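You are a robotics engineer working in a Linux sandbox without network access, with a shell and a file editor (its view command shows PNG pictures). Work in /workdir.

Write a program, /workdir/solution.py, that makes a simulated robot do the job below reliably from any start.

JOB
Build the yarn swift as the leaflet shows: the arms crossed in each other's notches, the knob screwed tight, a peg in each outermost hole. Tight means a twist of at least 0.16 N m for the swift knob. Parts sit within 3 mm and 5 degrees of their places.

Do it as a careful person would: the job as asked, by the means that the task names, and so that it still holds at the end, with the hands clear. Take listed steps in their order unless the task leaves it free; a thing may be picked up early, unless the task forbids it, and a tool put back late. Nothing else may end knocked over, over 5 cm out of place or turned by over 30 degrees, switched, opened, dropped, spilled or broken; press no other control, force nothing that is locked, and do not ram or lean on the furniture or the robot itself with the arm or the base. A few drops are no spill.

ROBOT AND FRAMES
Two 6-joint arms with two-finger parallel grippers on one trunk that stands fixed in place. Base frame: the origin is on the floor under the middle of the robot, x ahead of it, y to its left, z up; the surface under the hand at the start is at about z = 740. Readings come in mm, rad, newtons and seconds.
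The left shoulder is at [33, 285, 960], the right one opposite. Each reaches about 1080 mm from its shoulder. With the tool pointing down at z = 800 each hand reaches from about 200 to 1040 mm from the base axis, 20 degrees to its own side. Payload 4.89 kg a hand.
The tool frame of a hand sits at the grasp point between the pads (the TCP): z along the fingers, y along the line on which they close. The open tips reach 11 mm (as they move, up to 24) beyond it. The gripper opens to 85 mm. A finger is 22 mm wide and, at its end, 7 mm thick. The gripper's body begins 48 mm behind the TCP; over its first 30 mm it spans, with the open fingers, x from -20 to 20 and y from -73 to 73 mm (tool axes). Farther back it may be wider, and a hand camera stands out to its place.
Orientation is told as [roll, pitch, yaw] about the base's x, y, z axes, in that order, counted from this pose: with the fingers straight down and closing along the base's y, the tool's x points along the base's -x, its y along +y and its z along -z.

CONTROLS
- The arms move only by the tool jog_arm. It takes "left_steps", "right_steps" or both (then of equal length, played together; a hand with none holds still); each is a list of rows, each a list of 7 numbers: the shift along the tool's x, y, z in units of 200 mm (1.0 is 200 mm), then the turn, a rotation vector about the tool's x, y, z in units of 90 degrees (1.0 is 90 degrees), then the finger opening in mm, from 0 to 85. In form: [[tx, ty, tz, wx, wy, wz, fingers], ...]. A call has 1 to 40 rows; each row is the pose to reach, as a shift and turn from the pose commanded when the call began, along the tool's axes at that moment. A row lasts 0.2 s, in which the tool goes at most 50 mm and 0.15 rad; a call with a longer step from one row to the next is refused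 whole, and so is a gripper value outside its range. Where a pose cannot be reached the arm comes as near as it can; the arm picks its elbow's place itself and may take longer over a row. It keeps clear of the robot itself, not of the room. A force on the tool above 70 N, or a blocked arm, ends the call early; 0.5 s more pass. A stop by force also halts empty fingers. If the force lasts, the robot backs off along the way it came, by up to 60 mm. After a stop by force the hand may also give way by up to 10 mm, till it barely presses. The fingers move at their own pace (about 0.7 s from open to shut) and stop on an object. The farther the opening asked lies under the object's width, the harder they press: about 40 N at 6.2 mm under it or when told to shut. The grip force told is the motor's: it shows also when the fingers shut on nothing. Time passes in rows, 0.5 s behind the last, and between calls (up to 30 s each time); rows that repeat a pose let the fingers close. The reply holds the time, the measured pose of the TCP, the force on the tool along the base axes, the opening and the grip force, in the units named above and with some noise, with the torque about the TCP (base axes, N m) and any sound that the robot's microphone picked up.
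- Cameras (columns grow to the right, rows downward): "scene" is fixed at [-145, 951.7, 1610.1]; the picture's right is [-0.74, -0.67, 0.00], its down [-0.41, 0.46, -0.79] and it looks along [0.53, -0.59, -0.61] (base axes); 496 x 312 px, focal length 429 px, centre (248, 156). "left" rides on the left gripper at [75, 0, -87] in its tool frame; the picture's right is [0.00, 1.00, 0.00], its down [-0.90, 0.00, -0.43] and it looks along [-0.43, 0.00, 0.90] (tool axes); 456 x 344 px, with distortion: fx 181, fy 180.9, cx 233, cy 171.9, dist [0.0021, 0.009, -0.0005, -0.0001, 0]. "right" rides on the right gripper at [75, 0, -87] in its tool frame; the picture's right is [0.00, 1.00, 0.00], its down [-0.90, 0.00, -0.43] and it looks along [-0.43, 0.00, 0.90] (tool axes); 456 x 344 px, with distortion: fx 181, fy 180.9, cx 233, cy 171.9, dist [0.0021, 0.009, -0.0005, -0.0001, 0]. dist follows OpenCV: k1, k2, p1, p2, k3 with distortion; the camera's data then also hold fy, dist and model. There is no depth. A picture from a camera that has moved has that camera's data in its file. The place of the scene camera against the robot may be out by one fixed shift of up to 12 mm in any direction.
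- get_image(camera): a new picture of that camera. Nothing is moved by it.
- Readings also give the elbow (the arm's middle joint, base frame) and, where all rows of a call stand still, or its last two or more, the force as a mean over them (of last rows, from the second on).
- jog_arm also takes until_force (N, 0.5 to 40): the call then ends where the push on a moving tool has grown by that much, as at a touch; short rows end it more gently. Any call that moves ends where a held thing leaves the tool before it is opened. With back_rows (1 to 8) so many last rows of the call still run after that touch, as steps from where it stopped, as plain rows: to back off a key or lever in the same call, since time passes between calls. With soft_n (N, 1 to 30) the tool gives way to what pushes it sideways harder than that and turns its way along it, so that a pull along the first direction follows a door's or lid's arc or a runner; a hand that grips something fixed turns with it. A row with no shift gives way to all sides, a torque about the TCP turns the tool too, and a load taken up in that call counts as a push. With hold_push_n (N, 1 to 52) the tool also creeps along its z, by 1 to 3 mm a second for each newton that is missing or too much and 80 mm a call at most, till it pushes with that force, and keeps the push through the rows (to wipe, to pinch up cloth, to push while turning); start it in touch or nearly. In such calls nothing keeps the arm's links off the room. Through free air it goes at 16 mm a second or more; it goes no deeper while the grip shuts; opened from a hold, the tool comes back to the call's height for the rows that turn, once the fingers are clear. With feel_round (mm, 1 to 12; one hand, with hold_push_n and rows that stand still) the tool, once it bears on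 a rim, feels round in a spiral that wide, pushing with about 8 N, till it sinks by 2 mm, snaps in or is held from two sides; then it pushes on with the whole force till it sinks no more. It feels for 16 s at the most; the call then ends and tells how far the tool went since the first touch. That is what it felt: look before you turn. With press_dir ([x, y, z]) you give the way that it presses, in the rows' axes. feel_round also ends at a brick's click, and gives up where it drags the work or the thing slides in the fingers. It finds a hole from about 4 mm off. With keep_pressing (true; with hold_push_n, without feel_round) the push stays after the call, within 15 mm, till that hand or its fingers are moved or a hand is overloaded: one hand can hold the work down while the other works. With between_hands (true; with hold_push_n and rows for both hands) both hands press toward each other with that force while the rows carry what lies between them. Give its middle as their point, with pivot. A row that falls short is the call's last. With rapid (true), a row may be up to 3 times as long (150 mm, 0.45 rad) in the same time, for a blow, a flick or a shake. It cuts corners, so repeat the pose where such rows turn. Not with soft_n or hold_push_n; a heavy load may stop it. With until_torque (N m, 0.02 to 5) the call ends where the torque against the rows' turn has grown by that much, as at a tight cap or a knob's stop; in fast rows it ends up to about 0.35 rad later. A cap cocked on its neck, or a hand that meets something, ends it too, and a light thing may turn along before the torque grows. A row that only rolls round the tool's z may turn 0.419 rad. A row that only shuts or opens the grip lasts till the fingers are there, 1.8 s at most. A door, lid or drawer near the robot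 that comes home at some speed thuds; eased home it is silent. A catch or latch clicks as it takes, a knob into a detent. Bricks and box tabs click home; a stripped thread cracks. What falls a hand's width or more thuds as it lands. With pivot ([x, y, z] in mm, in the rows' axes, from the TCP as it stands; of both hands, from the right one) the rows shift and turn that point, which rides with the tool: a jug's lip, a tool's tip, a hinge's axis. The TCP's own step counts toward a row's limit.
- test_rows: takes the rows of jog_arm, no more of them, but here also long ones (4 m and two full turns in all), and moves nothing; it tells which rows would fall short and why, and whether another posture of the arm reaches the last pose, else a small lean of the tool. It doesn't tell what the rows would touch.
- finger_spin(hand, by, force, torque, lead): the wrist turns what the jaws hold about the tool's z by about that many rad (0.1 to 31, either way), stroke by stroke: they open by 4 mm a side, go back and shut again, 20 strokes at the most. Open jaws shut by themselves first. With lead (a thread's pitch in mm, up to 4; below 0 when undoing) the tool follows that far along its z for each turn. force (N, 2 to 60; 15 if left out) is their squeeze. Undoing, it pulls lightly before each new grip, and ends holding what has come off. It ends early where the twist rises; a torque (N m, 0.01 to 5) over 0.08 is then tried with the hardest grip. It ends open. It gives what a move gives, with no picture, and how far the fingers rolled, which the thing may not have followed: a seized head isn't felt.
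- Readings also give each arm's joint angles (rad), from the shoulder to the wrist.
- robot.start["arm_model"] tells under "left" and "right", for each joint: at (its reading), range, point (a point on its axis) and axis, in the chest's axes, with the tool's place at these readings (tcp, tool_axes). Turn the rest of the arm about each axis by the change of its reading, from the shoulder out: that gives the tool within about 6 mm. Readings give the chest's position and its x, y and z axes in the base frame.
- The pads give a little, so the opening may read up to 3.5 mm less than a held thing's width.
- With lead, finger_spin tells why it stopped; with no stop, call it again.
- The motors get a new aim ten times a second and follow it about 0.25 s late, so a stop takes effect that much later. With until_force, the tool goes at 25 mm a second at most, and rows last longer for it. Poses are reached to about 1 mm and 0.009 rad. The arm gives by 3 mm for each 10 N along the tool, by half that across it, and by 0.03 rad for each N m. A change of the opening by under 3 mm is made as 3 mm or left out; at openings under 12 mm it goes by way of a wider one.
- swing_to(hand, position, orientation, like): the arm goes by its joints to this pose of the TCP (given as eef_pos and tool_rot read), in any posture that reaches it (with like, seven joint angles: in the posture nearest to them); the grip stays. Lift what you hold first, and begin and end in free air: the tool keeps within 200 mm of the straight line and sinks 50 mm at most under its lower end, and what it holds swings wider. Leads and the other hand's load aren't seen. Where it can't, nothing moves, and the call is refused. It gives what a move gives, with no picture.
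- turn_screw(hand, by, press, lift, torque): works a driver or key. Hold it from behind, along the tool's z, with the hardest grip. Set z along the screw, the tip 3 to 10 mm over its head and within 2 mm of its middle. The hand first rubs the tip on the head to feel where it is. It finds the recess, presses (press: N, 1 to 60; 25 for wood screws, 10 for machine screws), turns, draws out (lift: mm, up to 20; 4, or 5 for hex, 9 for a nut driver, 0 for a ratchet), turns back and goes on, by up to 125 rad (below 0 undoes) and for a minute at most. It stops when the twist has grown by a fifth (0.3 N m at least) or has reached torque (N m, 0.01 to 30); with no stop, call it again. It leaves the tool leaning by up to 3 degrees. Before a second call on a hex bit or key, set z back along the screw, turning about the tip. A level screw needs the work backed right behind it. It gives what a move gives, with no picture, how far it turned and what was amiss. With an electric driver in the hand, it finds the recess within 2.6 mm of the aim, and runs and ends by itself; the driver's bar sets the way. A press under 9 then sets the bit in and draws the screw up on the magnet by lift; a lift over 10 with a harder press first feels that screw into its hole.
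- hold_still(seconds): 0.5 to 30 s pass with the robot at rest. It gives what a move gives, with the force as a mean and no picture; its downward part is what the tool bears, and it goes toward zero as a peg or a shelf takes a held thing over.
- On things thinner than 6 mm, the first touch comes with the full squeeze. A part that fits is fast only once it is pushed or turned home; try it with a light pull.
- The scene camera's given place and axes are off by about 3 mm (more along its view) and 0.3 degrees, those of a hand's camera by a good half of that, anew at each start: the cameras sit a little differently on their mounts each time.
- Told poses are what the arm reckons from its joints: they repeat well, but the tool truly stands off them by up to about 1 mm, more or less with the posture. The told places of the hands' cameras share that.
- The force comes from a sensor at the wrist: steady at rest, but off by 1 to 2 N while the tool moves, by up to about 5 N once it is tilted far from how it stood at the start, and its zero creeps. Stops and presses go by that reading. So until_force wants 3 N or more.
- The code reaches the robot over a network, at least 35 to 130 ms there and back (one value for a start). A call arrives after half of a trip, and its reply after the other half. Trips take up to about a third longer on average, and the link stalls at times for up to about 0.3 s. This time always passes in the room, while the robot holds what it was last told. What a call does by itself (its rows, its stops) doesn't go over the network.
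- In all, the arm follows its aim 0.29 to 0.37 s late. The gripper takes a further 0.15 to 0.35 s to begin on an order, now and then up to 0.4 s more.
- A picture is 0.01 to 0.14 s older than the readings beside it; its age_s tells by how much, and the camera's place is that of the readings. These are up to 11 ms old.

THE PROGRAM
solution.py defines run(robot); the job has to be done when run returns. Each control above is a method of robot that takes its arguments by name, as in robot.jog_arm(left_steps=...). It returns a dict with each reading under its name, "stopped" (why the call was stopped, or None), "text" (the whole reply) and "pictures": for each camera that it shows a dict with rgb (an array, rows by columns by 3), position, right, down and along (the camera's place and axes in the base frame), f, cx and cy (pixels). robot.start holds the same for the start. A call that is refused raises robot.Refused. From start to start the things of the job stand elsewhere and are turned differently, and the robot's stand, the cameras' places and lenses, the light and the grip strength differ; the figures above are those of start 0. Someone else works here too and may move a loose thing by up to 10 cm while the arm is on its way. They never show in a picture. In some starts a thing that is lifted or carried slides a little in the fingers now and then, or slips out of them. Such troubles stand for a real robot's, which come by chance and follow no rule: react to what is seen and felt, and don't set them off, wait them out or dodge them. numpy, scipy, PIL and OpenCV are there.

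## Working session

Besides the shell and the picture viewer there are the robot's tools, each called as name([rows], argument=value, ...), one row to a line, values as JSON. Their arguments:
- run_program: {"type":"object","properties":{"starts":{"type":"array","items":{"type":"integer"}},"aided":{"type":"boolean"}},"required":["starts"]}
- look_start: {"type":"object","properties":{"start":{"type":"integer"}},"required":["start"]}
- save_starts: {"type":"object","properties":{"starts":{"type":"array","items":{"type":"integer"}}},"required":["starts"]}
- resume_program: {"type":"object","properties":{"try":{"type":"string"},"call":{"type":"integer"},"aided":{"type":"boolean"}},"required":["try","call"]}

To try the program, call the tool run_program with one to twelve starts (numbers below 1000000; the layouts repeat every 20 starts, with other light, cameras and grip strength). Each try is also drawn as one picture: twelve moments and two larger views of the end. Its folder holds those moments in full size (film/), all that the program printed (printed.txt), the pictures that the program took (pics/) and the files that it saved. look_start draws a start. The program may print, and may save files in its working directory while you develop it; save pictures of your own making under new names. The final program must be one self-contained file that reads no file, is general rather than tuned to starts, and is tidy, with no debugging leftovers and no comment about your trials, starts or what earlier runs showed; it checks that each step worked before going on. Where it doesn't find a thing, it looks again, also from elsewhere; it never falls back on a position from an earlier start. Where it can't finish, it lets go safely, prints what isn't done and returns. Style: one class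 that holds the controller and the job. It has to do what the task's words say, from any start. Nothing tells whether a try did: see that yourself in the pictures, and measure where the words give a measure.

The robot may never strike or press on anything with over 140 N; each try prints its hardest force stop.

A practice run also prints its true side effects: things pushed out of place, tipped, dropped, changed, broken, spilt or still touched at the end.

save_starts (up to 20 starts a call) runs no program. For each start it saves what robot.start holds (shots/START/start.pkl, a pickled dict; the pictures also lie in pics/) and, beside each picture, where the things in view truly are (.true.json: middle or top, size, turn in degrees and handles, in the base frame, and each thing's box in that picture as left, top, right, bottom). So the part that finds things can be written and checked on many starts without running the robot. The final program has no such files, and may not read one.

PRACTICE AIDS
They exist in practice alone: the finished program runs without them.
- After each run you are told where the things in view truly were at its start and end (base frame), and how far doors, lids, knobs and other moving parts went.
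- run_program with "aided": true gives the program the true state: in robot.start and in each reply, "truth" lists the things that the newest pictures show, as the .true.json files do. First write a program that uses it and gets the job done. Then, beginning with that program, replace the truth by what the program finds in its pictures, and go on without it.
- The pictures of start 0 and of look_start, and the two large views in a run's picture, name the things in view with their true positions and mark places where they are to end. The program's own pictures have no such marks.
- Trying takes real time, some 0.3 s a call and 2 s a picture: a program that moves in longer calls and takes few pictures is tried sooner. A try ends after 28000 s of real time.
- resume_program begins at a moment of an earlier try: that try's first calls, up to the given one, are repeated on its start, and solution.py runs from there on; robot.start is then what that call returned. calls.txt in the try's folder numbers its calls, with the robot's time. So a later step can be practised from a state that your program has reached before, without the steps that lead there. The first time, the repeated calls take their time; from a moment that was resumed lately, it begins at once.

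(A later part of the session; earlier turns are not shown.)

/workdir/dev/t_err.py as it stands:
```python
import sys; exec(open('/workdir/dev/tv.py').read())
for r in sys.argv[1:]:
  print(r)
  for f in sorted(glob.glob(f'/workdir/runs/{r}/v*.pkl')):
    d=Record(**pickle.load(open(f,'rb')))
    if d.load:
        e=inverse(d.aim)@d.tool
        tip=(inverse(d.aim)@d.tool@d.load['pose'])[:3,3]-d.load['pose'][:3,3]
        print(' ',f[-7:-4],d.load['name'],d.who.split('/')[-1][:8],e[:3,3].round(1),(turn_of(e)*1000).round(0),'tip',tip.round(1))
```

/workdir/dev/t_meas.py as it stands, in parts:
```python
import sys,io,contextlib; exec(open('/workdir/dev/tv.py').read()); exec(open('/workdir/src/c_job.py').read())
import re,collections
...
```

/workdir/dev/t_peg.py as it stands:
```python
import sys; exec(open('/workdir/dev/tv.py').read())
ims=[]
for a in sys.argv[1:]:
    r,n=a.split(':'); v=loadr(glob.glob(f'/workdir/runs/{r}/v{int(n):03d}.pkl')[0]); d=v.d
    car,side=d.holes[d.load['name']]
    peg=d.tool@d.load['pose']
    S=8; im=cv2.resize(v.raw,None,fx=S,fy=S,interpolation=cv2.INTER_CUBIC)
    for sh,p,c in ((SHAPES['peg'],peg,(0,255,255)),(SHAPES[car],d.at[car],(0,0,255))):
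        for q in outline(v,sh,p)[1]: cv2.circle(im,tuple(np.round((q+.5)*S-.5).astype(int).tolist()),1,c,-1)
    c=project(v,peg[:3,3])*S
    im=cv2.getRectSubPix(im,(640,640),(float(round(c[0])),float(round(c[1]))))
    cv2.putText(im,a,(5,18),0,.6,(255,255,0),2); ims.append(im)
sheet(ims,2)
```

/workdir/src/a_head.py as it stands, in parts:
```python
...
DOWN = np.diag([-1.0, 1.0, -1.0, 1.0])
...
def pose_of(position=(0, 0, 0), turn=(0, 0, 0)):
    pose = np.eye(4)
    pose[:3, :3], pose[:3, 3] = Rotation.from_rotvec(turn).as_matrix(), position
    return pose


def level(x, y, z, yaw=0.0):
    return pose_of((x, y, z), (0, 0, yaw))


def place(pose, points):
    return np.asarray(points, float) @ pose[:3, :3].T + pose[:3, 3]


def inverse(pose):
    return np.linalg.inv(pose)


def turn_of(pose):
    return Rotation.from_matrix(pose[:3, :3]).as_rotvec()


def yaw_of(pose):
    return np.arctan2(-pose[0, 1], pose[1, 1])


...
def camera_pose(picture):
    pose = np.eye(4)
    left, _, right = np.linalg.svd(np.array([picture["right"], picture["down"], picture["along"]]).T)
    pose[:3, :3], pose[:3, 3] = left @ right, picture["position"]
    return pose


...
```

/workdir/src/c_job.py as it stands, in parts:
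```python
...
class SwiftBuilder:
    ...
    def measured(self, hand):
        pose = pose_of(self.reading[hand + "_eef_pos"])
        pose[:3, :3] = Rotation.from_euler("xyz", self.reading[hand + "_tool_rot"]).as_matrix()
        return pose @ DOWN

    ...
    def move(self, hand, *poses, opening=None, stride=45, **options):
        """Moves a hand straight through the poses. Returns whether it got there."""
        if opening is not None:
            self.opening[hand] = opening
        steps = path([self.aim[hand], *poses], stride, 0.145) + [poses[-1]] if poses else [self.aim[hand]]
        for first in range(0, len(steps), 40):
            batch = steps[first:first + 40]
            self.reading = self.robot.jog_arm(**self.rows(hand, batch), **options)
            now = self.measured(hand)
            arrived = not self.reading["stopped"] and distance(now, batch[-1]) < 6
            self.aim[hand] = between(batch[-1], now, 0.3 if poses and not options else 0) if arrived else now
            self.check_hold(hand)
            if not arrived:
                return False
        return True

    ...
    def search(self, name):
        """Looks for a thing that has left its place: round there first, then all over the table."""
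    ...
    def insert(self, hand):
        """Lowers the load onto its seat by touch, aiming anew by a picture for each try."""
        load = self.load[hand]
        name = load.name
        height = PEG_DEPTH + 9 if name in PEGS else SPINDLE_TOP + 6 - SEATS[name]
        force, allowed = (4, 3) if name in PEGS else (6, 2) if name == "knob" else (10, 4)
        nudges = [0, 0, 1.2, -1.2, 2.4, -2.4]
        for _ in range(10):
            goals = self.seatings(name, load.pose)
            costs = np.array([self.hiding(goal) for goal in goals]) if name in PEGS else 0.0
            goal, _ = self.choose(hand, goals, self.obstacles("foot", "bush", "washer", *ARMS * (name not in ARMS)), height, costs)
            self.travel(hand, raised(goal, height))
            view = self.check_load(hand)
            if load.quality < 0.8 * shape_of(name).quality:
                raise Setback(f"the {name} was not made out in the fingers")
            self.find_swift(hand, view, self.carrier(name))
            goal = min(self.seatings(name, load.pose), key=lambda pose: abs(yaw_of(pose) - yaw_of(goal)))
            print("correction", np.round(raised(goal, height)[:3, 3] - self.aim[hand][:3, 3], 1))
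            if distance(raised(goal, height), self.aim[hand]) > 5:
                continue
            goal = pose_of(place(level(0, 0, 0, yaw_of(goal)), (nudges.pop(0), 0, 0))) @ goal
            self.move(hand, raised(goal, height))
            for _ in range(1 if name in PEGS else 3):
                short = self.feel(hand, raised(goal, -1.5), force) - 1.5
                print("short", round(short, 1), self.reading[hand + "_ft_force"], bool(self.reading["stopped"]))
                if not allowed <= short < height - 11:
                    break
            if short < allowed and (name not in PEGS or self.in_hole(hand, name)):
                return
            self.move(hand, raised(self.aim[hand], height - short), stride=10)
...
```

```bash
cd /workdir && python3 - <<'EOF'
s=open('src/c_job.py').read()
def rep(a,b):
    global s
    assert s.count(a)==1,(s.count(a),a)
    s=s.replace(a,b)
rep("0.3 if poses and not options else 0","0.5 if poses and not options else 0")
rep("        nudges = [0, 0, 1.2, -1.2, 2.4, -2.4]\n        for _ in range(10):","        nudges = [(0, 0), (0, 0), (1.2, 0), (-1.2, 0), (0, 1), (0, -1), (2.4, 0), (-2.4, 0)]\n        for _ in range(12):")
rep('''            goal = pose_of(place(level(0, 0, 0, yaw_of(goal)), (nudges.pop(0), 0, 0))) @ goal
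''','''            goal = pose_of(place(level(0, 0, 0, yaw_of(goal)), (*nudges.pop(0), 0))) @ goal
            self.aim[hand] = self.measured(hand)
''')
open('src/c_job.py','w').write(s)
EOF
cat > dev/t_short.py <<'EOF'
import sys,glob,re,collections,numpy as np
for run in sys.argv[1:]:
    D=collections.defaultdict(list)
    for r in sorted(glob.glob(f'/workdir/runs/{run}*/log.txt')):
        step=None
        for l in open(r):
            if l.startswith('-- '): step=l.split()[1]
            if l.startswith('short'): D[step].append(float(l.split()[1]))
    for k,v in D.items(): print(run,k,len(v),'stalls',[x for x in v if x>2],'ok range',min(v),max([x for x in v if x<=2] or [0]))
EOF
python3 dev/t_short.py 017; cat dev/hook.py | head -3; grep -h -E "sits" runs/017*/log.txt | sed 's/.*\] 1.0//' | awk '{print}' | python3 -c "
import sys,re,collections,numpy as np
D=collections.defaultdict(list)
for l in sys.stdin:
    m=re.search(r'(bush|lower|upper|washer|knob|peg)( \d)? sits \[(.*)\] (\S+) (\S+)',l)
    D[m[1]].append([*map(float,m[3].split()),float(m[4]),float(m[5])])
for k,v in D.items(): v=np.array(v); print(k,len(v),v.min(0),v.max(0))
"; grep -h -E "^spin.*torque" runs/017*/log.txt | cut -c1-14 | tr '\n' ' '; grep -h '!!' runs/017*/log.txt | grep -v "torque" | cut -c1-150 | head -20
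```

```text
017 bush 12 stalls [] ok range -0.1 0.8
017 lower 13 stalls [21.1] ok range -0.2 0.9
017 upper 12 stalls [] ok range 0.0 0.7
017 washer 12 stalls [] ok range -0.9 1.4
017 knob 14 stalls [4.3, 3.1] ok range -0.8 0.2
017 peg 78 stalls [4.0, 4.0, 5.1, 6.1, 6.3, 5.5, 6.1, 6.2, 6.7, 5.5, 6.2, 6.3, 6.2, 5.8, 6.1, 3.5, 3.4, 4.6, 3.5, 5.2, 3.5, 3.5, 4.4, 3.9, 4.9, 4.1, 3.8, 3.8, 7.2, 2.5] ok range -1.5 -0.4


# ======== dev hooks
spin 36.9 [539 spin 36.9 [554 spin 37.0 [624 spin 36.9 [480 spin 37.1 [575 spin 37.0 [524 spin 36.9 [553 spin 37.0 [489 spin 37.0 [420 spin 36.9 [540 spin 36.9 [657 spin 37.0 [508   !! 144 jog_arm t 175.4 ['heard: thud', 'stopped in row 8 (left hand): the held thing left the tool; the commanded pose is now the measured one']Traceback (most recent call last):
  File "<string>", line 6, in <module>
    D[m[1]].append([*map(float,m[3].split()),float(m[4]),float(m[5])])
      ~^^^
TypeError: 'NoneType' object is not subscriptable
```

```bash
cd /workdir && cat > mk.sh <<'EOF'
#!/bin/sh
cd /workdir; cat src/a_head.py src/b_shapes.py src/c_job.py > solution.py
[ -n "$2" ] && echo "_DROP = lambda rng: $2" >> solution.py
[ "$1" = dev ] && cat dev/hook.py >> solution.py
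python3 -m py_compile solution.py && wc -l solution.py
EOF
./mk.sh dev '{n: rng.uniform(0.25, 0.9) for n in ("bush", "washer", "knob", "peg 1", "peg 3")}'
```

```text
1323 solution.py
```

run_program(starts=[40,42,46,47,58,59,51,52], aided=true)

```text
start 40: the program ran to its end; ended at 610 s after 426 calls; force stops 0; side effects: none; picture: runs/019_start40/film.png
truly, at the start (base frame, mm): 
truly, at the end (base frame, mm): swift foot middle [541.0, 119.0, 786.0], turned -164.0 degrees; swift arm middle [541.0, 119.0, 806.0], turned 0.0 degrees; swift arm middle [541.0, 119.0, 806.0], turned 90.0 degrees; brass washer middle [541.0, 119.0, 817.0], turned -119.0 degrees; yarn peg middle [672.0, -167.0, 799.0], turned -98.0 degrees; yarn peg middle [666.0, -212.0, 799.0], turned -98.0 degrees; yarn peg middle [660.0, -256.0, 799.0], turned -98.0 degrees; swift knob middle [677.0, -28.0, 754.0], turned -156.0 degrees
bush the bush is not in the fingers | washer the washer is not in the fingers | knob the knob is not in the fingers | knob the knob had to be turned over | knob the knob is not in the fingers | knob the knob is not in the fingers | knob the knob is not in the fingers | knob the knob is not in the fingers | knob the knob is not in the fingers | knob the knob is not in the fingers Stopped: the knob is not in the fingers. Not done: knob, tightening, peg 0, peg 1, peg 2, peg 3
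END t 610.4 5

start 42: the program ran to its end; ended at 1303 s after 919 calls; force stops 0; side effects: none; picture: runs/019_start42/film.png
truly, at the start (base frame, mm): 
truly, at the end (base frame, mm): swift foot middle [657.0, -29.0, 786.0], turned 103.0 degrees; swift arm middle [657.0, -28.0, 806.0], turned -110.0 degrees; swift arm middle [656.0, -28.0, 806.0], turned -20.0 degrees; brass washer middle [656.0, -29.0, 817.0], turned -67.0 degrees; yarn peg middle [735.0, -214.0, 799.0], turned -100.0 degrees; yarn peg middle [727.0, -258.0, 799.0], turned -100.0 degrees; yarn peg middle [719.0, -302.0, 799.0], turned -100.0 degrees; yarn peg middle [711.0, -346.0, 799.0], turned -100.0 degrees; swift knob middle [604.0, -13.0, 829.0], turned 103.0 degrees
bush the fingers met something on their way to the bush | bush the bush is not in the fingers | washer the washer is not in the fingers | knob the knob is not in the fingers | knob the knob could not be got at | knob the knob could not be got at | knob the knob could not be got at | knob the knob could not be got at | knob the knob could not be got at | knob the knob could not be got at | knob the knob could not be got at Stopped: the knob could not be got at. Not done: knob, tightening, peg 0, peg 1, peg 2, peg 3
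END t 1303.0 5

start 46: the program ran to its end; ended at 1367 s after 897 calls; force stops 0; side effects: none; picture: runs/019_start46/film.png
truly, at the start (base frame, mm): 
truly, at the end (base frame, mm): swift foot middle [452.0, 68.0, 786.0], turned 106.0 degrees; swift arm middle [451.0, 68.0, 806.0], turned 1.0 degrees; swift arm middle [451.0, 68.0, 806.0], turned -90.0 degrees; yarn peg middle [483.0, -90.0, 789.0], turned -105.0 degrees; yarn peg middle [611.0, 70.0, 851.0], turned -91.0 degrees; yarn peg middle [452.0, 228.0, 850.0], turned -11.0 degrees
bush the bush is not in the fingers | washer the washer is not in the fingers | washer the right hand was held up on its way | washer the right hand was held up on its way | washer the right hand was held up on its way | washer the right hand was held up on its way | washer the right hand was held up on its way | knob the knob is not in the fingers | knob the knob had to be turned over | peg 1 the peg 1 is not in the fingers | peg 1 the peg 1 had to be turned over | peg 1 the peg 1 had to be tur Stopped: the peg 3 was not found. Not done: peg 3
END t 1366.8 10

start 47: the program ran to its end; ended at 1452 s after 948 calls; force stops 0; side effects: none; picture: runs/019_start47/film.png
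truly, at the start (base frame, mm): 
truly, at the end (base frame, mm): swift foot middle [595.0, 51.0, 786.0], turned 83.0 degrees; swift arm middle [595.0, 51.0, 806.0], turned 80.0 degrees; swift arm middle [595.0, 51.0, 806.0], turned -10.0 degrees; brass washer middle [583.0, 20.0, 817.0], turned -70.0 degrees; yarn peg middle [684.0, -114.0, 799.0], turned -89.0 degrees; yarn peg middle [685.0, -159.0, 799.0], turned -89.0 degrees; yarn peg middle [686.0, -204.0, 799.0], turned -89.0 degrees; yarn peg middle [687.0, -249.0, 799.0], turned -89.0 degrees; swift knob middle [490.0, -383.0, 754.0], turned 100.0 degrees
bush the bush is not in the fingers | washer the washer is not in the fingers | washer the washer could not be got at | washer the washer could not be got at | washer the washer could not be got at | washer the washer could not be got at | washer the washer could not be got at | washer the washer could not be got at | washer the washer could not be got at Stopped: the washer could not be got at. Not done: washer, knob, tightening, peg 0, peg 1, peg 2, peg 3
END t 1452.4 4

start 58: the program ran to its end; ended at 805 s after 608 calls; force stops 0; side effects: none; picture: runs/019_start58/film.png
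truly, at the start (base frame, mm): 
truly, at the end (base frame, mm): swift foot middle [658.0, -108.0, 786.0], turned -145.0 degrees; swift arm middle [658.0, -108.0, 806.0], turned 55.0 degrees; swift arm middle [657.0, -108.0, 806.0], turned -35.0 degrees; brass washer middle [651.0, -114.0, 829.0], turned -92.0 degrees; yarn peg middle [654.0, -268.0, 799.0], turned -92.0 degrees; yarn peg middle [653.0, -313.0, 799.0], turned -92.0 degrees; yarn peg middle [651.0, -358.0, 799.0], turned -92.0 degrees; yarn peg middle [649.0, -403.0, 799.0], turned -78.0 degrees; swift knob middle [765.0, -371.0, 754.0], turned -136.0 degrees; fittings board middle [432.0, -346.0, 748.0], turned -108.0 degrees
bush the bush is not in the fingers | washer the washer is not in the fingers | washer the washer was not found | washer the washer was not found | washer the washer was not found | washer the washer was not found | washer the washer was not found | washer the washer was not found | washer the washer was not found Stopped: the washer was not found. Not done: washer, knob, tightening, peg 0, peg 1, peg 2, peg 3
END t 805.0 4

start 59: the program ran to its end; ended at 814 s after 538 calls; force stops 0; side effects: none; picture: runs/019_start59/film.png
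truly, at the start (base frame, mm): 
truly, at the end (base frame, mm): 
bush the bush is not in the fingers | bush the bush was not found | bush the bush was not found | bush the bush was not found | bush the bush was not found | bush the bush was not found | bush the bush was not found | bush the bush was not found Stopped: the bush was not found. Not done: bush, lower, upper, washer, knob, tightening, peg 0, peg 1, peg 2, peg 3
END t 813.8 1

start 51: the program ran to its end; ended at 1202 s after 741 calls; force stops 0; side effects: none; picture: runs/019_start51/film.png
truly, at the start (base frame, mm): swift foot middle [638.0, 61.0, 786.0], turned 160.0 degrees; bearing bush middle [662.0, -103.0, 746.0], turned 173.0 degrees; swift arm middle [583.0, 213.0, 749.0], turned -172.0 degrees; swift arm middle [725.0, 324.0, 749.0], turned 5.0 degrees; brass washer middle [493.0, -247.0, 758.0], turned -117.0 degrees; yarn peg middle [712.0, -245.0, 799.0], turned -95.0 degrees; yarn peg middle [708.0, -290.0, 799.0], turned -95.0 degrees; yarn peg middle [705.0, -335.0, 799.0], turned -95.0 degrees; yarn peg middle [701.0, -380.0, 799.0], turned -95.0 degrees; swift knob middle [621.0, -410.0, 754.0], turned 70.0 degrees; yarn peg block middle [706.0, -312.0, 751.0], turned -95.0 degrees; fittings board middle [493.0, -247.0, 748.0], turned -117.0 degrees; cotton reel middle [946.0, -570.0, 768.0], turned -90.0 degrees
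truly, at the end (base frame, mm): swift foot middle [609.0, 51.0, 786.0], turned -155.0 degrees; swift arm middle [609.0, 51.0, 806.0], turned 118.0 degrees; swift arm middle [609.0, 51.0, 806.0], turned 30.0 degrees; brass washer middle [609.0, 51.0, 817.0], turned -73.0 degrees; yarn peg middle [712.0, -245.0, 799.0], turned -95.0 degrees; yarn peg middle [708.0, -290.0, 799.0], turned -95.0 degrees; yarn peg middle [705.0, -335.0, 799.0], turned -95.0 degrees; yarn peg middle [701.0, -380.0, 799.0], turned -95.0 degrees; swift knob middle [635.0, -7.0, 766.0], turned -84.0 degrees
bush the bush is not in the fingers | bush the bush is not in the fingers | washer the washer is not in the fingers | knob the knob is not in the fingers | knob the knob was not found | knob the knob was not found | knob the knob was not found | knob the knob was not found | knob the knob was not found | knob the knob was not found | knob the knob was not found Stopped: the knob was not found. Not done: knob, tightening, peg 0, peg 1, peg 2, peg 3
END t 1202.2 5

start 52: the program ran to its end; ended at 889 s after 589 calls; force stops 0; side effects: none; picture: runs/019_start52/film.png
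truly, at the start (base frame, mm): swift foot middle [753.0, 52.0, 786.0], turned -142.0 degrees; bearing bush middle [608.0, 21.0, 746.0], turned -54.0 degrees; swift arm middle [632.0, 227.0, 749.0], turned -2.0 degrees; swift arm middle [641.0, 349.0, 749.0], turned -22.0 degrees; brass washer middle [539.0, -297.0, 758.0], turned -88.0 degrees; yarn peg middle [800.0, -194.0, 799.0], turned -100.0 degrees; yarn peg middle [792.0, -238.0, 799.0], turned -100.0 degrees; yarn peg middle [784.0, -282.0, 799.0], turned -100.0 degrees; yarn peg middle [776.0, -327.0, 799.0], turned -100.0 degrees; swift knob middle [679.0, -124.0, 754.0], turned -133.0 degrees; fittings board middle [539.0, -297.0, 748.0], turned -88.0 degrees; yarn peg block middle [788.0, -260.0, 751.0], turned -100.0 degrees
truly, at the end (base frame, mm): swift foot middle [554.0, -90.0, 786.0], turned -67.0 degrees; bearing bush middle [554.0, -90.0, 791.0], turned -52.0 degrees; swift arm middle [554.0, -90.0, 806.0], turned 35.0 degrees; swift arm middle [555.0, -90.0, 806.0], turned -55.0 degrees; brass washer middle [554.0, -90.0, 817.0], turned -85.0 degrees; yarn peg middle [800.0, -194.0, 799.0], turned -100.0 degrees; yarn peg middle [792.0, -238.0, 799.0], turned -100.0 degrees; yarn peg middle [784.0, -282.0, 799.0], turned -100.0 degrees; yarn peg middle [776.0, -327.0, 799.0], turned -100.0 degrees; swift knob middle [620.0, -157.0, 754.0], turned 50.0 degrees
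bush the bush is not in the fingers | washer the washer is not in the fingers | knob the knob is not in the fingers | knob the knob was not found | knob the knob was not found | knob the knob was not found | knob the knob was not found | knob the knob was not found | knob the knob was not found | knob the knob was not found Stopped: the knob was not found. Not done: knob, tightening, peg 0, peg 1, peg 2, peg 3
END t 888.8 5
```

```bash
cd /workdir && cl() { sed -E 's/v([0-9]+)[lr]c[0-9]+ /v\1 /g' | cut -c1-190; }; grep -A32 -m1 "DROP knob" runs/019_start40/log.txt | cl; echo; grep -A14 -m1 "DROP knob" runs/019_start42/log.txt | cl;  echo; grep -B6 -A3 -m1 "met some" runs/019_start42/log.txt | cl; echo;  grep -A16 -m1 "DROP washer" runs/019_start46/log.txt | cl
```

```text
  DROP knob 6 12
SETBACK knob the knob is not in the fingers
-- knob t 300.5 call 224
v51 foot seen [540.8 117.6] 1.0
knob sits [-0.5  0.6 -1.4] 0.1 0.1
v52 foot seen [540.7 117.5] 1.0
knob sits [-1.2 -2.2  3.1] 0.3 0.24
v53 v54 knob searched [636.  17. 740.] 0.92
v55 v56 v57 flat 1.0 askew 1.0 [-0.02 -0.04 -1.  ]
knob identified [641.9  17.4 768.1] [-0. -0. -1.] 1.0 [0.85, 0.73, 0.58, 0.24, 0.31, 0.32, 0.31]
v58 knob measured [642.2  16.2 768.1] 1.0
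v59 knob measured [642.3  17.1 768.1] 1.0
turning over -3.141592653561678
SETBACK knob the knob had to be turned over
-- knob t 366.0 call 263
v60 v61 knob searched [676. -34. 740.] 0.88
v62 v63 v64 flat 1.0 askew 1.0 [ 0.06 -0.01  1.  ]
knob identified [679.1 -30.1 726.9] [ 0. -0.  1.] 1.0 [0.8, 0.68, 0.54, 0.24, 0.28, 0.3, 0.32]
v65 knob measured [679.2 -29.9 727.4] 1.0
v66 knob measured [678.6 -27.5 732.6] 0.86
SETBACK knob the knob is not in the fingers
-- knob t 406.4 call 290
v67 v68 knob searched [676. -34. 740.] 0.89
v69 v70 v71 flat 1.0 askew 1.0 [ 0.07 -0.01  1.  ]
knob identified [678.3 -30.1 727.1] [ 0. -0.  1.] 1.0 [0.8, 0.68, 0.55, 0.23, 0.29, 0.31, 0.32]
v72 knob measured [678.5 -30.1 727.5] 1.0
v73 knob measured [678.3 -27.4 732.4] 0.86
SETBACK knob the knob is not in the fingers
-- knob t 445.5 call 317
v74 v75 knob searched [674. -33. 740.] 0.91
v76 v77 v78 flat 1.0 askew 1.0 [0.06 0.01 1.  ]
knob identified [677.3 -29.9 727. ] [ 0. -0.  1.] 1.0 [0.81, 0.7, 0.56, 0.23, 0.29, 0.31, 0.32]
v79 knob measured [677.5 -29.4 727.2] 1.0

  DROP knob 14 17
SETBACK knob the knob is not in the fingers
-- knob t 304.3 call 260
v60 foot seen [654.9 -28. ] 1.0
knob sits [ 2.2 -1.3  3.9] 0.3 0.27
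v61 foot seen [655.2 -28. ] 0.97
knob sits [ 0.1  0.2 -0.7] 0.0 0.08
v62 v63 knob searched [600. -14. 806.] 0.89
v64 v65 v66 flat 0.96 askew 0.96 [ 0.    0.01 -1.  ]
knob identified [602.7 -12.5 843.8] [ 0.  0. -1.] 0.96 [0.21, 0.16, 0.26, 0.58, 0.91, 0.91, 0.75]
v67 knob measured [602.7 -12.5 843.8] 0.0
v68 v69 knob searched [601. -13. 806.] 0.9
v70 v71 v72 flat 0.98 askew 0.97 [ 0.  0. -1.]
knob identified [602.7 -12.5 844.2] [ 0.  0. -1.] 0.98 [0.2, 0.17, 0.25, 0.58, 0.9, 0.92, 0.77]
v73 knob measured [602.7 -12.5 844.2] 0.0

v14 foot measured [656.3 -29.6 740. ] 1.0
v15 foot measured [656.6 -29.7 740. ] 1.0
v16 v17 v18 plan [655. -28.] [655. -28.] 70.0 0.2
-- bush t 77.7 call 67
v19 bush measured [ 489.1 -126.7  737.2] 0.77
v20 bush measured [ 489.8 -125.8  739.4] 0.85
SETBACK bush the fingers met something on their way to the bush
-- bush t 89.3 call 77
v21 v22 bush searched [ 458. -166.  740.] 0.97
v23 v24 v25 flat 0.76 askew 0.75 [-0.02 -0.    1.  ]

  DROP washer 3 10
SETBACK washer the washer is not in the fingers
-- washer t 195.6 call 154
v36 v37 washer searched [417.  -4. 740.] 0.75
v38 v39 v40 flat 0.8 askew 0.97 [-0.28 -0.33  0.9 ]
washer identified [416.3  -4.5 747.7] [-0.28 -0.33  0.9 ] 0.97 [0.9, 0.88, 0.72, 0.41, 0.18, 0.18, 0.17]
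v41 washer measured [416.7  -4.4 747.7] 0.87
uncover washer -0.5 0.0 2.2
SETBACK washer the right hand was held up on its way
-- washer t 232.0 call 177
SETBACK washer the right hand was held up on its way
-- washer t 233.4 call 180
v42 washer measured [416.7  -4.5 747.7] 0.88
uncover washer -0.5 0.0 2.2
SETBACK washer the right hand was held up on its way
-- washer t 236.3 call 186
SETBACK washer the right hand was held up on its way
```

```bash
cd /workdir && cl() { sed -E 's/v([0-9]+)[lr]c[0-9]+ /v\1 /g' | cut -c1-190; }; grep -H "left the tool" runs/*/log.txt | cut -c1-110; grep -A24 -m1 "DROP bush" runs/019_start51/log.txt | cl; echo; grep -A12 -m1 "DROP bush" runs/019_start59/log.txt | cl;  echo; grep -A12 -m1 "DROP washer" runs/019_start47/log.txt | cl;  echo; grep -A12 -m1 "DROP washer" runs/019_start58/log.txt | cl; echo; grep -A12 -m1 "DROP knob" runs/019_start5[12]/log.txt -h | cl; cat runs/019_start59/printed.txt | head -3 | cut -c1-100
```

```text
runs/012_start15/log.txt:  !! 61 jog_arm t 114.8 ['heard: thud', 'stopped in row 10 (left hand): the held thin
runs/012_start9/log.txt:  !! 90 jog_arm t 151.0 ['heard: thud', 'stopped in row 8 (left hand): the held thing 
runs/014_start12/log.txt:  !! 99 jog_arm t 112.7 ['stopped in row 4 (left hand): the held thing left the tool;
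runs/014_start12/log.txt:  !! 212 jog_arm t 254.9 ['heard: thud', 'stopped in row 6 (left hand): the held thin
runs/014_start13/log.txt:  !! 120 jog_arm t 150.5 ['stopped in row 6 (left hand): the held thing left the tool
runs/017_start31/log.txt:  !! 144 jog_arm t 175.4 ['heard: thud', 'stopped in row 8 (left hand): the held thin
  DROP bush 3 9
SETBACK bush the bush is not in the fingers
-- bush t 99.2 call 80
v21 foot seen [609.2  52. ] 0.98
bush sits [-0.1  0.1 -0.1] 0.2 0.2
v22 foot seen [609.   51.9] 1.0
bush sits [ 0.2  0.1 -0. ] 0.1 0.17
v23 v24 bush searched [645. -36. 740.] 1.0
v25 v26 v27 flat 0.77 askew 0.76 [-0.03 -0.01  1.  ]
bush identified [644.  -37.4 741.1] [-0. -0.  1.] 0.77 [0.99, 0.94, 0.75, 0.39, 0.21, 0.21, 0.21]
v28 bush measured [643.8 -37.8 739.6] 0.76
v29 bush measured [644.2 -37.2 740.9] 0.9
SETBACK bush the bush is not in the fingers
-- bush t 152.0 call 119
v30 v31 bush searched [734. -72. 740.] 0.99
v32 v33 v34 flat 0.77 askew 0.79 [-0.04  0.02  1.  ]
bush identified [733.7 -70.8 740.7] [-0.  0.  1.] 0.77 [0.99, 0.95, 0.76, 0.39, 0.2, 0.2, 0.21]
v35 bush measured [734.  -70.9 739.2] 0.76
v36 bush measured [733.5 -71.2 740.7] 0.92
v37 bush in hand [ 0.2  1.3 -0.7] 0.86 [ 0.3  1.4 -0.8] [-0.7 -0.6] 0.87
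foot seen [609.1  52. ] 1.0
correction [ 0.2 -1.2 -0.5]
short 0.8 [-0.9, -0.5, 4.8] False
v38 foot seen [609.1  52.1] 1.0
bush sits [-0.3  0.1  1.3] 0.3 0.75

  DROP bush 6 9
SETBACK bush the bush is not in the fingers
-- bush t 106.2 call 82
v24 foot seen [659.7 -48.3] 1.0
bush sits [-0.3  0.1  0.4] 0.1 0.21
v25 foot seen [659.7 -48.8] 1.0
bush sits [-0.1 -0.1  0.4] 0.0 0.21
v26 v27 bush searched [ 828. -234.  758.] 0.59
v28 v29 v30 flat 0.22 askew 0.21 [-0.99  0.03 -0.12]
bush identified [ 834.7 -235.6  778.6] [-1.    0.03  0.  ] 0.22 [0.13, 0.23, 0.27, 0.17, 0.08, 0.09, 0.09]
v31 v32 v33 v34 bush searched [ 828. -236.  758.] 0.63
v35 v36 v37 flat 0.22 askew 0.23 [ 1.   -0.01  0.08]
bush identified [ 834.7 -235.8  778.9] [-1.    0.03  0.  ] 0.22 [0.13, 0.23, 0.27, 0.17, 0.08, 0.09, 0.09]

  DROP washer 8 11
SETBACK washer the washer is not in the fingers
-- washer t 271.8 call 218
v51 foot seen [594.5  51.6] 1.0
washer sits [ 0.5 -0.6  1.1] 0.0 0.18
v52 foot seen [594.3  51.7] 0.98
washer sits [ 0.1 -0.4  1.4] 0.1 0.3
v53 v54 washer searched [586.  22. 806.] 1.0
v55 v56 v57 flat 0.86 askew 0.85 [0.02 0.   1.  ]
washer identified [583.6  21.4 815.5] [ 0. -0.  1.] 0.86 [0.2, 0.2, 0.2, 0.34, 0.64, 0.92, 0.94]
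v58 washer measured [583.6  21.4 815.5] 0.0
v59 v60 washer searched [586.  23. 806.] 1.0
v61 v62 v63 flat 0.84 askew 0.85 [0.02 0.01 1.  ]

  DROP washer 9 12
SETBACK washer the washer is not in the fingers
-- washer t 192.2 call 152
v36 foot seen [ 657.3 -107.5] 1.0
washer sits [-0.8 -3.3  0. ] 0.1 0.27
v37 foot seen [ 657.7 -107.6] 0.98
washer sits [-4.4 -0.6 -0.5] 0.1 0.46
v38 v39 washer searched [ 656. -111.  806.] 0.89
v40 v41 v42 flat 0.21 askew 0.38 [-0.02  0.5   0.86]
washer identified [ 657.  -113.5  810.7] [-0.02  0.5   0.86] 0.38 [0.2, 0.22, 0.24, 0.23, 0.38, 0.58, 0.72]
v43 v44 v45 v46 washer searched [ 656. -108.  806.] 0.6
v47 v48 v49 flat 0.25 askew 0.3 [-0.04  0.51  0.86]
washer identified [ 658.6 -113.7  804.9] [-0.  0.  1.] 0.25 [0.21, 0.23, 0.24, 0.24, 0.39, 0.57, 0.7]

  DROP knob 10 16
SETBACK knob the knob is not in the fingers
-- knob t 369.4 call 279
v63 foot seen [608.9  52. ] 0.86
knob sits [ 0.2 -0.3  0.4] 0.0 0.07
v64 foot seen [609.1  52.1] 1.0
knob sits [ 3.5 -0.7  3.6] 0.3 0.26
v65 v66 knob searched [633.  -6. 740.] 0.84
v67 v68 v69 flat 0.58 askew 0.66 [-0.33  0.01  0.94]
knob identified [634.2  -5.3 742. ] [0. 0. 1.] 0.58 [0.63, 0.65, 0.64, 0.43, 0.27, 0.28, 0.29]
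v70 knob measured [634.6  -5.5 741.5] 0.84
uncover knob -0.4 0.0 6.2
v71 foot seen [608.9  52.1] 0.92
--
  DROP knob 6 8
SETBACK knob the knob is not in the fingers
-- knob t 242.0 call 196
v45 foot seen [555.2 -91.2] 1.0
knob sits [1.1 0.1 1.3] 0.1 0.1
v46 foot seen [555.  -90.8] 0.99
knob sits [ 1.4 -2.   3.5] 0.2 0.24
v47 v48 knob searched [ 593. -161.  740.] 0.28
v49 v50 v51 v52 knob searched [ 814. -560.  806.] 0.7
v53 v54 v55 flat 0.17 askew 0.23 [-0.96 -0.02  0.29]
knob identified [ 801.  -615.8  761.5] [0.9  0.14 0.42] 0.17 [0.2, 0.21, 0.19, 0.2, 0.22, 0.19, 0.18]
v56 v57 v58 v59 v60 v61 knob searched [ 860. -562.  806.] 0.73
v62 v63 v64 flat 0.21 askew 0.2 [ 0.91 -0.    0.41]
bush the bush is not in the fingers | bush the bush was not found | bush the bush was not found | bu
END t 813.8 1
```

```bash
cd /workdir && sed -n '/DROP peg 1/,$p' runs/019_start46/log.txt | sed -E 's/v([0-9]+)[lr]c[0-9]+ /v\1 /g' | grep -v -E "foot seen|correction|^-- " | cut -c1-150 | head -70
```

```text
  DROP peg 1 11 13
SETBACK peg 1 the peg 1 is not in the fingers
lower seen [ 0.8 -0.7 -0.1] -0.8 0.87
peg 1 sits [-2.3 -0.8  0.6] 0.7 0.04
lower seen [ 0.8 -0.1  0.1] 0.2 0.96
peg 1 sits [-0.3 -2.8  0.6] 1.5 0.22
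v79 v80 peg 1 searched [291. 143. 740.] 0.9
v81 v82 v83 flat 0.91 askew 0.9 [0.01 1.   0.01]
peg 1 identified [291.   85.7 748.4] [0.01 1.   0.02] 0.91 [0.97, 0.97, 0.79, 0.51, 0.49, 0.48, 0.44]
v84 peg 1 measured [291.9  84.7 748.4] 0.91
v85 peg 1 measured [291.9  85.  748.4] 0.89
turning over 1.1500000000637658
SETBACK peg 1 the peg 1 had to be turned over
v86 v87 peg 1 searched [ 464. -364.  740.] 0.97
v88 v89 v90 flat 0.91 askew 0.92 [0.88 0.48 0.01]
peg 1 identified [ 414.  -393.   747.5] [0.88 0.48 0.02] 0.91 [0.98, 0.94, 0.73, 0.51, 0.46, 0.44, 0.41]
v91 peg 1 measured [ 413.7 -393.   747.5] 0.91
v92 peg 1 measured [ 414.8 -392.3  747.5] 0.87
turning over 1.150000000061854
SETBACK peg 1 the peg 1 had to be turned over
v93 v94 peg 1 searched [ 462. -360.  740.] 0.94
v95 v96 v97 flat 0.94 askew 0.93 [1.   0.   0.02]
peg 1 identified [ 403.5 -361.2  747.1] [1.   0.   0.02] 0.94 [0.96, 0.9, 0.66, 0.3, 0.25, 0.27, 0.28]
v98 peg 1 measured [ 403.2 -361.   747.1] 0.95
v99 peg 1 measured [ 403.4 -361.1  747.1] 0.89
v100 peg 1 in hand [-0.7 -0.7 -1.8] 0.88 [-1.1 -0.7 -1.3] [-39.1   0. ] 0.87
lower seen [ 0.6 -0.5 -0.3] -0.7 0.99
short 7.3 [0.7, 1.0, 3.4] True
v101 peg 1 in hand [-0.2 -0.   0.4] 0.9 [-0.3  0.   0.9] [-39.3  -0.1] 0.98
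lower seen [ 0.7 -0.3 -0.2] -0.2 1.0
short 7.8 [0.7, 1.2, 3.2] True
v102 peg 1 in hand [-0.1 -0.   0.4] 0.86 [ 0.5  0.  -1.3] [-39.2  -0.1] 0.98
lower seen [ 0.5 -0.  -0.2] -0.5 1.0
short 8.0 [0.0, 1.3, 3.1] True
v103 peg 1 in hand [-0.2  0.   0.3] 0.87 [-0.3  0.   1.3] [-40.6  -0.1] 0.98
lower seen [ 0.6  0.  -0.1] 0.1 1.0
short -0.9 [1.1, 1.2, 1.9] False
v104 in hole [-1.  -2.5  2.1] 0.98
lower seen [ 0.5  0.8 -0.2] 0.5 0.95
peg 1 sits [ 0.1  0.2 -2. ] 0.2 0.97
v106 block measured [ 582.6 -158.6  740. ] 0.85
v107 block measured [ 582.5 -158.5  740. ] 0.96
v108 peg 2 in hand [-0.3 -0.7  0.6] 0.95 [-0.6 -0.8  0.9] [0.1 0.1] 0.95
lower seen [ 0.2  0.3 -0.1] 0.2 0.93
short 4.7 [0.5, 0.2, -0.1] True
v109 peg 2 in hand [-0.1 -0.   0. ] 0.97 [-0.4 -0.1  0.5] [-0.   0.1] 0.98
lower seen [-0.7  0.3 -0.1] -0.1 0.91
short 4.8 [0.6, 0.2, -0.6] True
v110 peg 2 in hand [-0.  -0.1  0.1] 1.0 [-0.2 -0.1  0.6] [-0.1  0.2] 1.0
lower seen [-0.5  0.3 -0.1] -0.1 0.9
short 6.7 [0.1, -0.2, 1.1] True
v111 peg 2 in hand [-0.2  0.1  0. ] 1.0 [-0.4  0.1  0.4] [0.1 0.1] 0.97
lower seen [-0.6  0.5 -0. ] 0.3 0.91
short 6.1 [-0.2, 1.0, 1.2] True
v112 peg 2 in hand [-0.   0.1  0.1] 0.93 [ 0.5  0.  -1. ] [0.7 0.1] 0.93
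lower seen [-0.6  0.7 -0. ] 0.1 0.91
short 5.8 [0.3, 0.0, 2.3] True
v113 peg 2 in hand [-0. -0.  0.] 0.93 [ 0.5 -0.  -1.1] [0.7 0.1] 0.93
lower seen [-0.7  0.5 -0. ] 0.3 0.99
short -0.7 [0.3, 0.3, 0.2] False
v114 in hole [ 0.4 -1.   1. ] 0.97
lower seen [-0.7  0.6 -0. ] -0.3 0.99
peg 2 sits [-0.3  0.6 -1.6] 0.1 1.0
v116 block measured [ 582.3 -158.4  740. ] 0.95
v117 block measured [ 582.6 -158.6  740. ] 0.99
  DROP peg 3 3 7
SETBACK peg 3 the peg 3 is not in the fingers
upper seen [-0.2  0.5 -0.4] -0.9 0.98
peg 3 sits [-0.1  2.9 -0.2] 1.2 0.32
upper seen [-0.   0.6 -0.1] -0.1 0.95
```

```bash
cd /workdir && python3 dev/t_err.py 019_start46 | grep peg | cut -c1-110; python3 dev/t_peg.py 019_start46:108 019_start46:109 019_start46:110 019_start46:113; grep -A20 "v107" runs/019_start46/log.txt | grep -E "corr|foot"
```

```text
  072 peg 0 check_lo [ 0.2 -0.1 -0.2] [0. 4. 0.] tip [ 0.5 -0.1 -0.2]
  073 peg 0 in_hole [-0.5 -0.5 -0.2] [ 3. -4.  1.] tip [-0.8 -0.7 -0.2]
  100 peg 1 check_lo [ 0.6  1.2 -0.7] [ 0. -1.  1.] tip [ 0.5  1.3 -0.7]
  101 peg 1 check_lo [-0.   1.1 -0.8] [-0.  1.  1.] tip [ 0.1  1.2 -0.8]
  102 peg 1 check_lo [ 0.2  0.7 -1. ] [-1.  0.  1.] tip [ 0.2  0.8 -1. ]
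  103 peg 1 check_lo [ 0.4  0.9 -1.1] [-1. -1.  1.] tip [ 0.4  1.  -1.1]
  104 peg 1 in_hole [ 0.3  1.  -1.4] [-2. -6.  3.] tip [-0.1  1.3 -1.2]
  108 peg 2 check_lo [ 0.5  1.1 -0.3] [-2. -1. -0.] tip [ 0.4  1.3 -0.3]
  109 peg 2 check_lo [ 0.5  1.2 -0.5] [-1. -0.  0.] tip [ 0.5  1.3 -0.5]
  110 peg 2 check_lo [ 0.3  1.1 -0.1] [-1.  2.  0.] tip [ 0.5  1.1 -0.1]
  111 peg 2 check_lo [ 0.8  1.3 -0.5] [-1. -3.  0.] tip [ 0.5  1.3 -0.5]
  112 peg 2 check_lo [ 0.6  1.3 -0.4] [-2.  2.  0.] tip [ 0.7  1.4 -0.4]
  113 peg 2 check_lo [ 0.9  1.3 -0.2] [-2. -3.  0.] tip [ 0.7  1.5 -0.2]
  114 peg 2 in_hole [ 0.4  0.9 -1. ] [2. 2. 0.] tip [ 0.6  0.7 -1. ]
foot seen [451.7  66.7] 0.91
correction [-0.9 -0.2  0.3]
foot seen [451.9  66.6] 0.91
correction [-0.7 -0.5  0.1]
foot seen [452.   66.5] 0.94
correction [ 0.1 -0.8 -0.1]
foot seen [451.6  66.5] 0.9
correction [-0.6  1.   0.1]
```

View /workdir/dev/a.png

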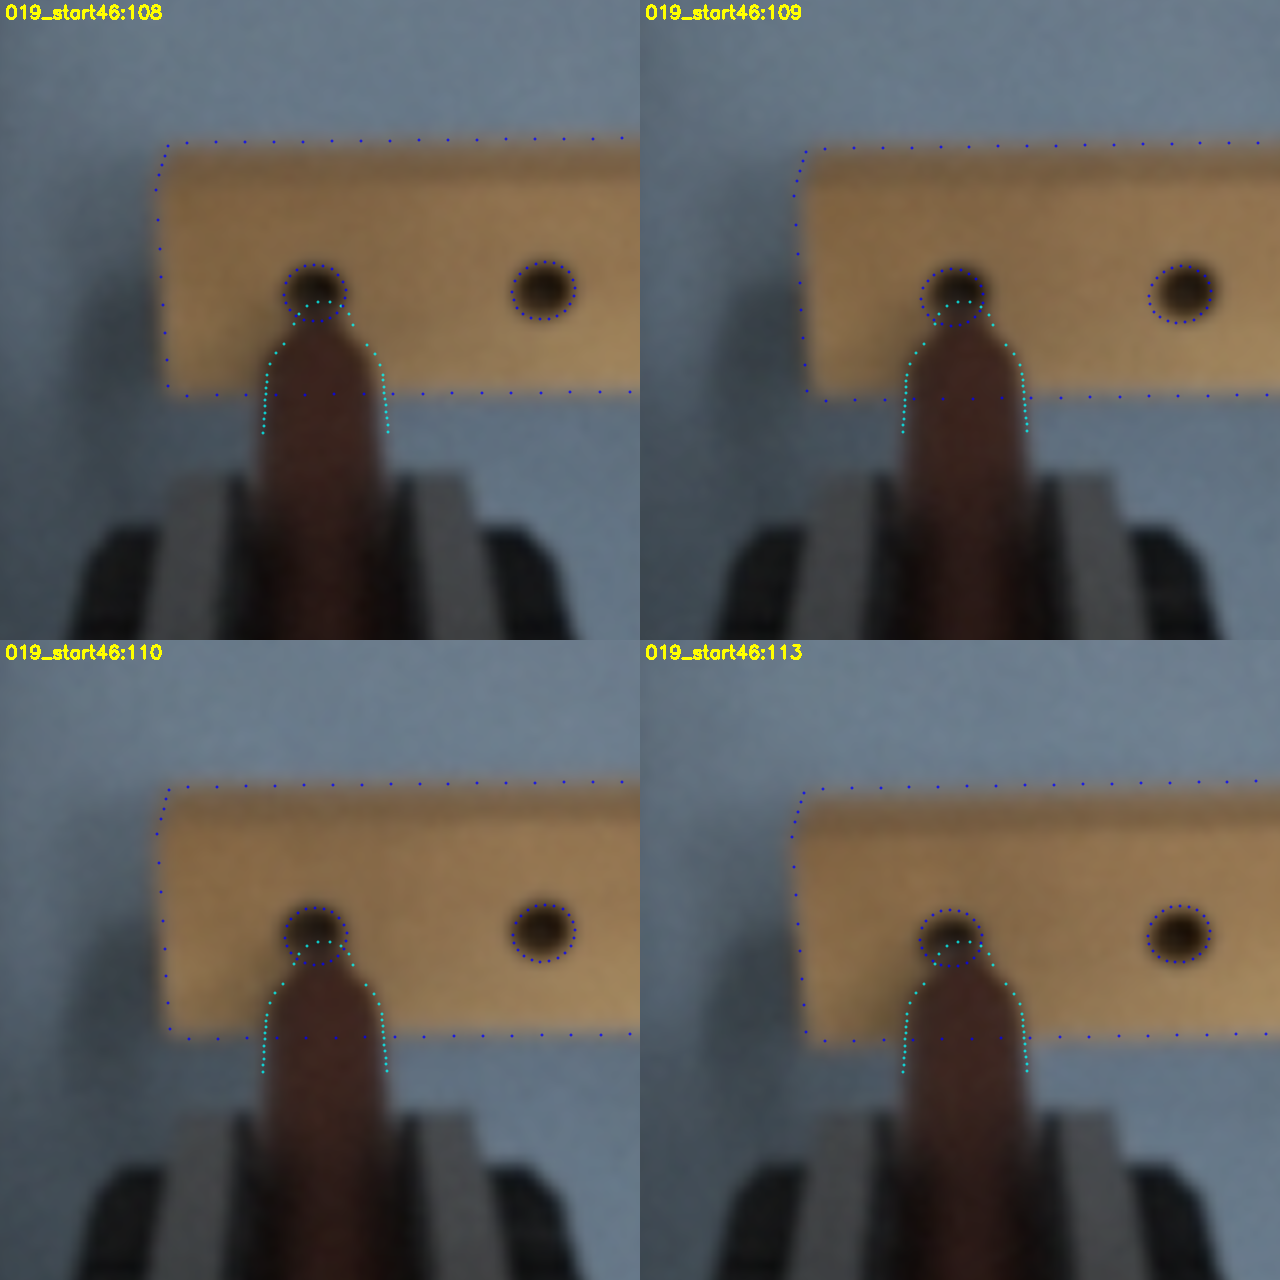

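```bash
cd /workdir && cat src/a_head.py > solution.py; cat >> solution.py <<'EOF'

def run(robot):
    def meas(r):
        p = pose_of(r['right_eef_pos']); p[:3,:3] = Rotation.from_euler('xyz', r['right_tool_rot']).as_matrix(); return p @ DOWN
    C0 = None
    def show(r):
        nonlocal C0
        T = meas(r); C = camera_pose(r['pictures']['right']); M = inverse(T) @ C
        if C0 is None: C0 = M
        print(round(np.degrees(yaw_of(T @ DOWN))), T[:3,3].round(0), 'tool', (M[:3,3] - (75,0,-87)).round(2), 'base', (C[:3,3] - place(T, (75,0,-87))).round(2), (turn_of(M @ inverse(C0))*1000).round(1))
    show(robot.start)
    for k in (1, 1, -1, -1, -1, -1):
        r = robot.jog_arm(right_steps=[[0,0,0,0,0,k*min(i+1,8)*0.08,85] for i in range(9)])
        g = robot.get_image(camera='right')
        if 'right_eef_pos' not in g: g = {**r, 'pictures': g['pictures']}
        show(g)
    print([k for k in robot.get_image(camera='right')])
EOF
```

```text
(no output)
```

run_program(starts=[46,47], aided=true)

```text
start 46: the program ran to its end; ended at 15 s after 13 calls; force stops 0; side effects: none; picture: runs/020_start46/film.png
truly, at the start (base frame, mm): 
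truly, at the end (base frame, mm): 
0 [ 570. -204. 1092.] tool [ 0.4  -0.85 -0.1 ] base [-0.4  -0.85  0.1 ] [-0.  0.  0.]
-58 [ 570. -204. 1093.] tool [-0.64 -0.8  -0.2 ] base [-0.33 -0.97  0.2 ] [ 2.3 -1.   0.4]
-115 [ 570. -204. 1093.] tool [-0.66  0.18 -0.1 ] base [-0.12 -0.68  0.1 ] [ 1.2 -2.4  0.4]
-58 [ 570. -204. 1092.] tool [-0.28 -0.67 -0.5 ] base [-0.42 -0.59  0.5 ] [ 1.9 -1.2  0.6]
0 [ 570. -204. 1092.] tool [ 0.22 -0.45 -0.55] base [-0.23 -0.45  0.55] [1.8 1.6 0.1]
58 [ 571. -204. 1092.] tool [ 0.91 -0.29 -0.15] base [-0.24 -0.93  0.15] [-1.  -0.   0.3]
115 [ 571. -204. 1092.] tool [ 0.67  0.63 -0.35] base [-0.28 -0.88  0.35] [-1.6 -2.3 -0.1]
['stopped', 'text', 'taken', 'truth', 'pictures']

start 47: the program ran to its end; ended at 16 s after 13 calls; force stops 0; side effects: none; picture: runs/020_start47/film.png
truly, at the start (base frame, mm): 
truly, at the end (base frame, mm): 
0 [ 653. -294. 1049.] tool [ 0.7  1.1 -0.4] base [-0.7  1.1  0.4] [-0.  0.  0.]
-58 [ 654. -294. 1049.] tool [ 1.34  0.02 -0.45] base [-0.7   1.14  0.45] [-0.6  0.8 -0.5]
-115 [ 654. -294. 1049.] tool [ 0.63 -1.   -0.65] base [-0.63  0.99  0.65] [-1.2  1.7 -1.3]
-58 [ 654. -294. 1050.] tool [ 1.34  0.02 -0.35] base [-0.7   1.14  0.35] [-1.1  0.5 -1.2]
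0 [ 654. -294. 1050.] tool [ 0.73  1.17 -0.35] base [-0.73  1.17  0.35] [-1.   0.7 -0.4]
57 [ 654. -294. 1050.] tool [-0.71  1.35 -0.15] base [-0.76  1.33  0.15] [ 0.5  1.3 -0.5]
115 [ 654. -294. 1049.] tool [-1.27  0.13 -0.35] base [-0.65  1.1   0.35] [-0.6  2.  -0.2]
['stopped', 'text', 'taken', 'truth', 'pictures']
```

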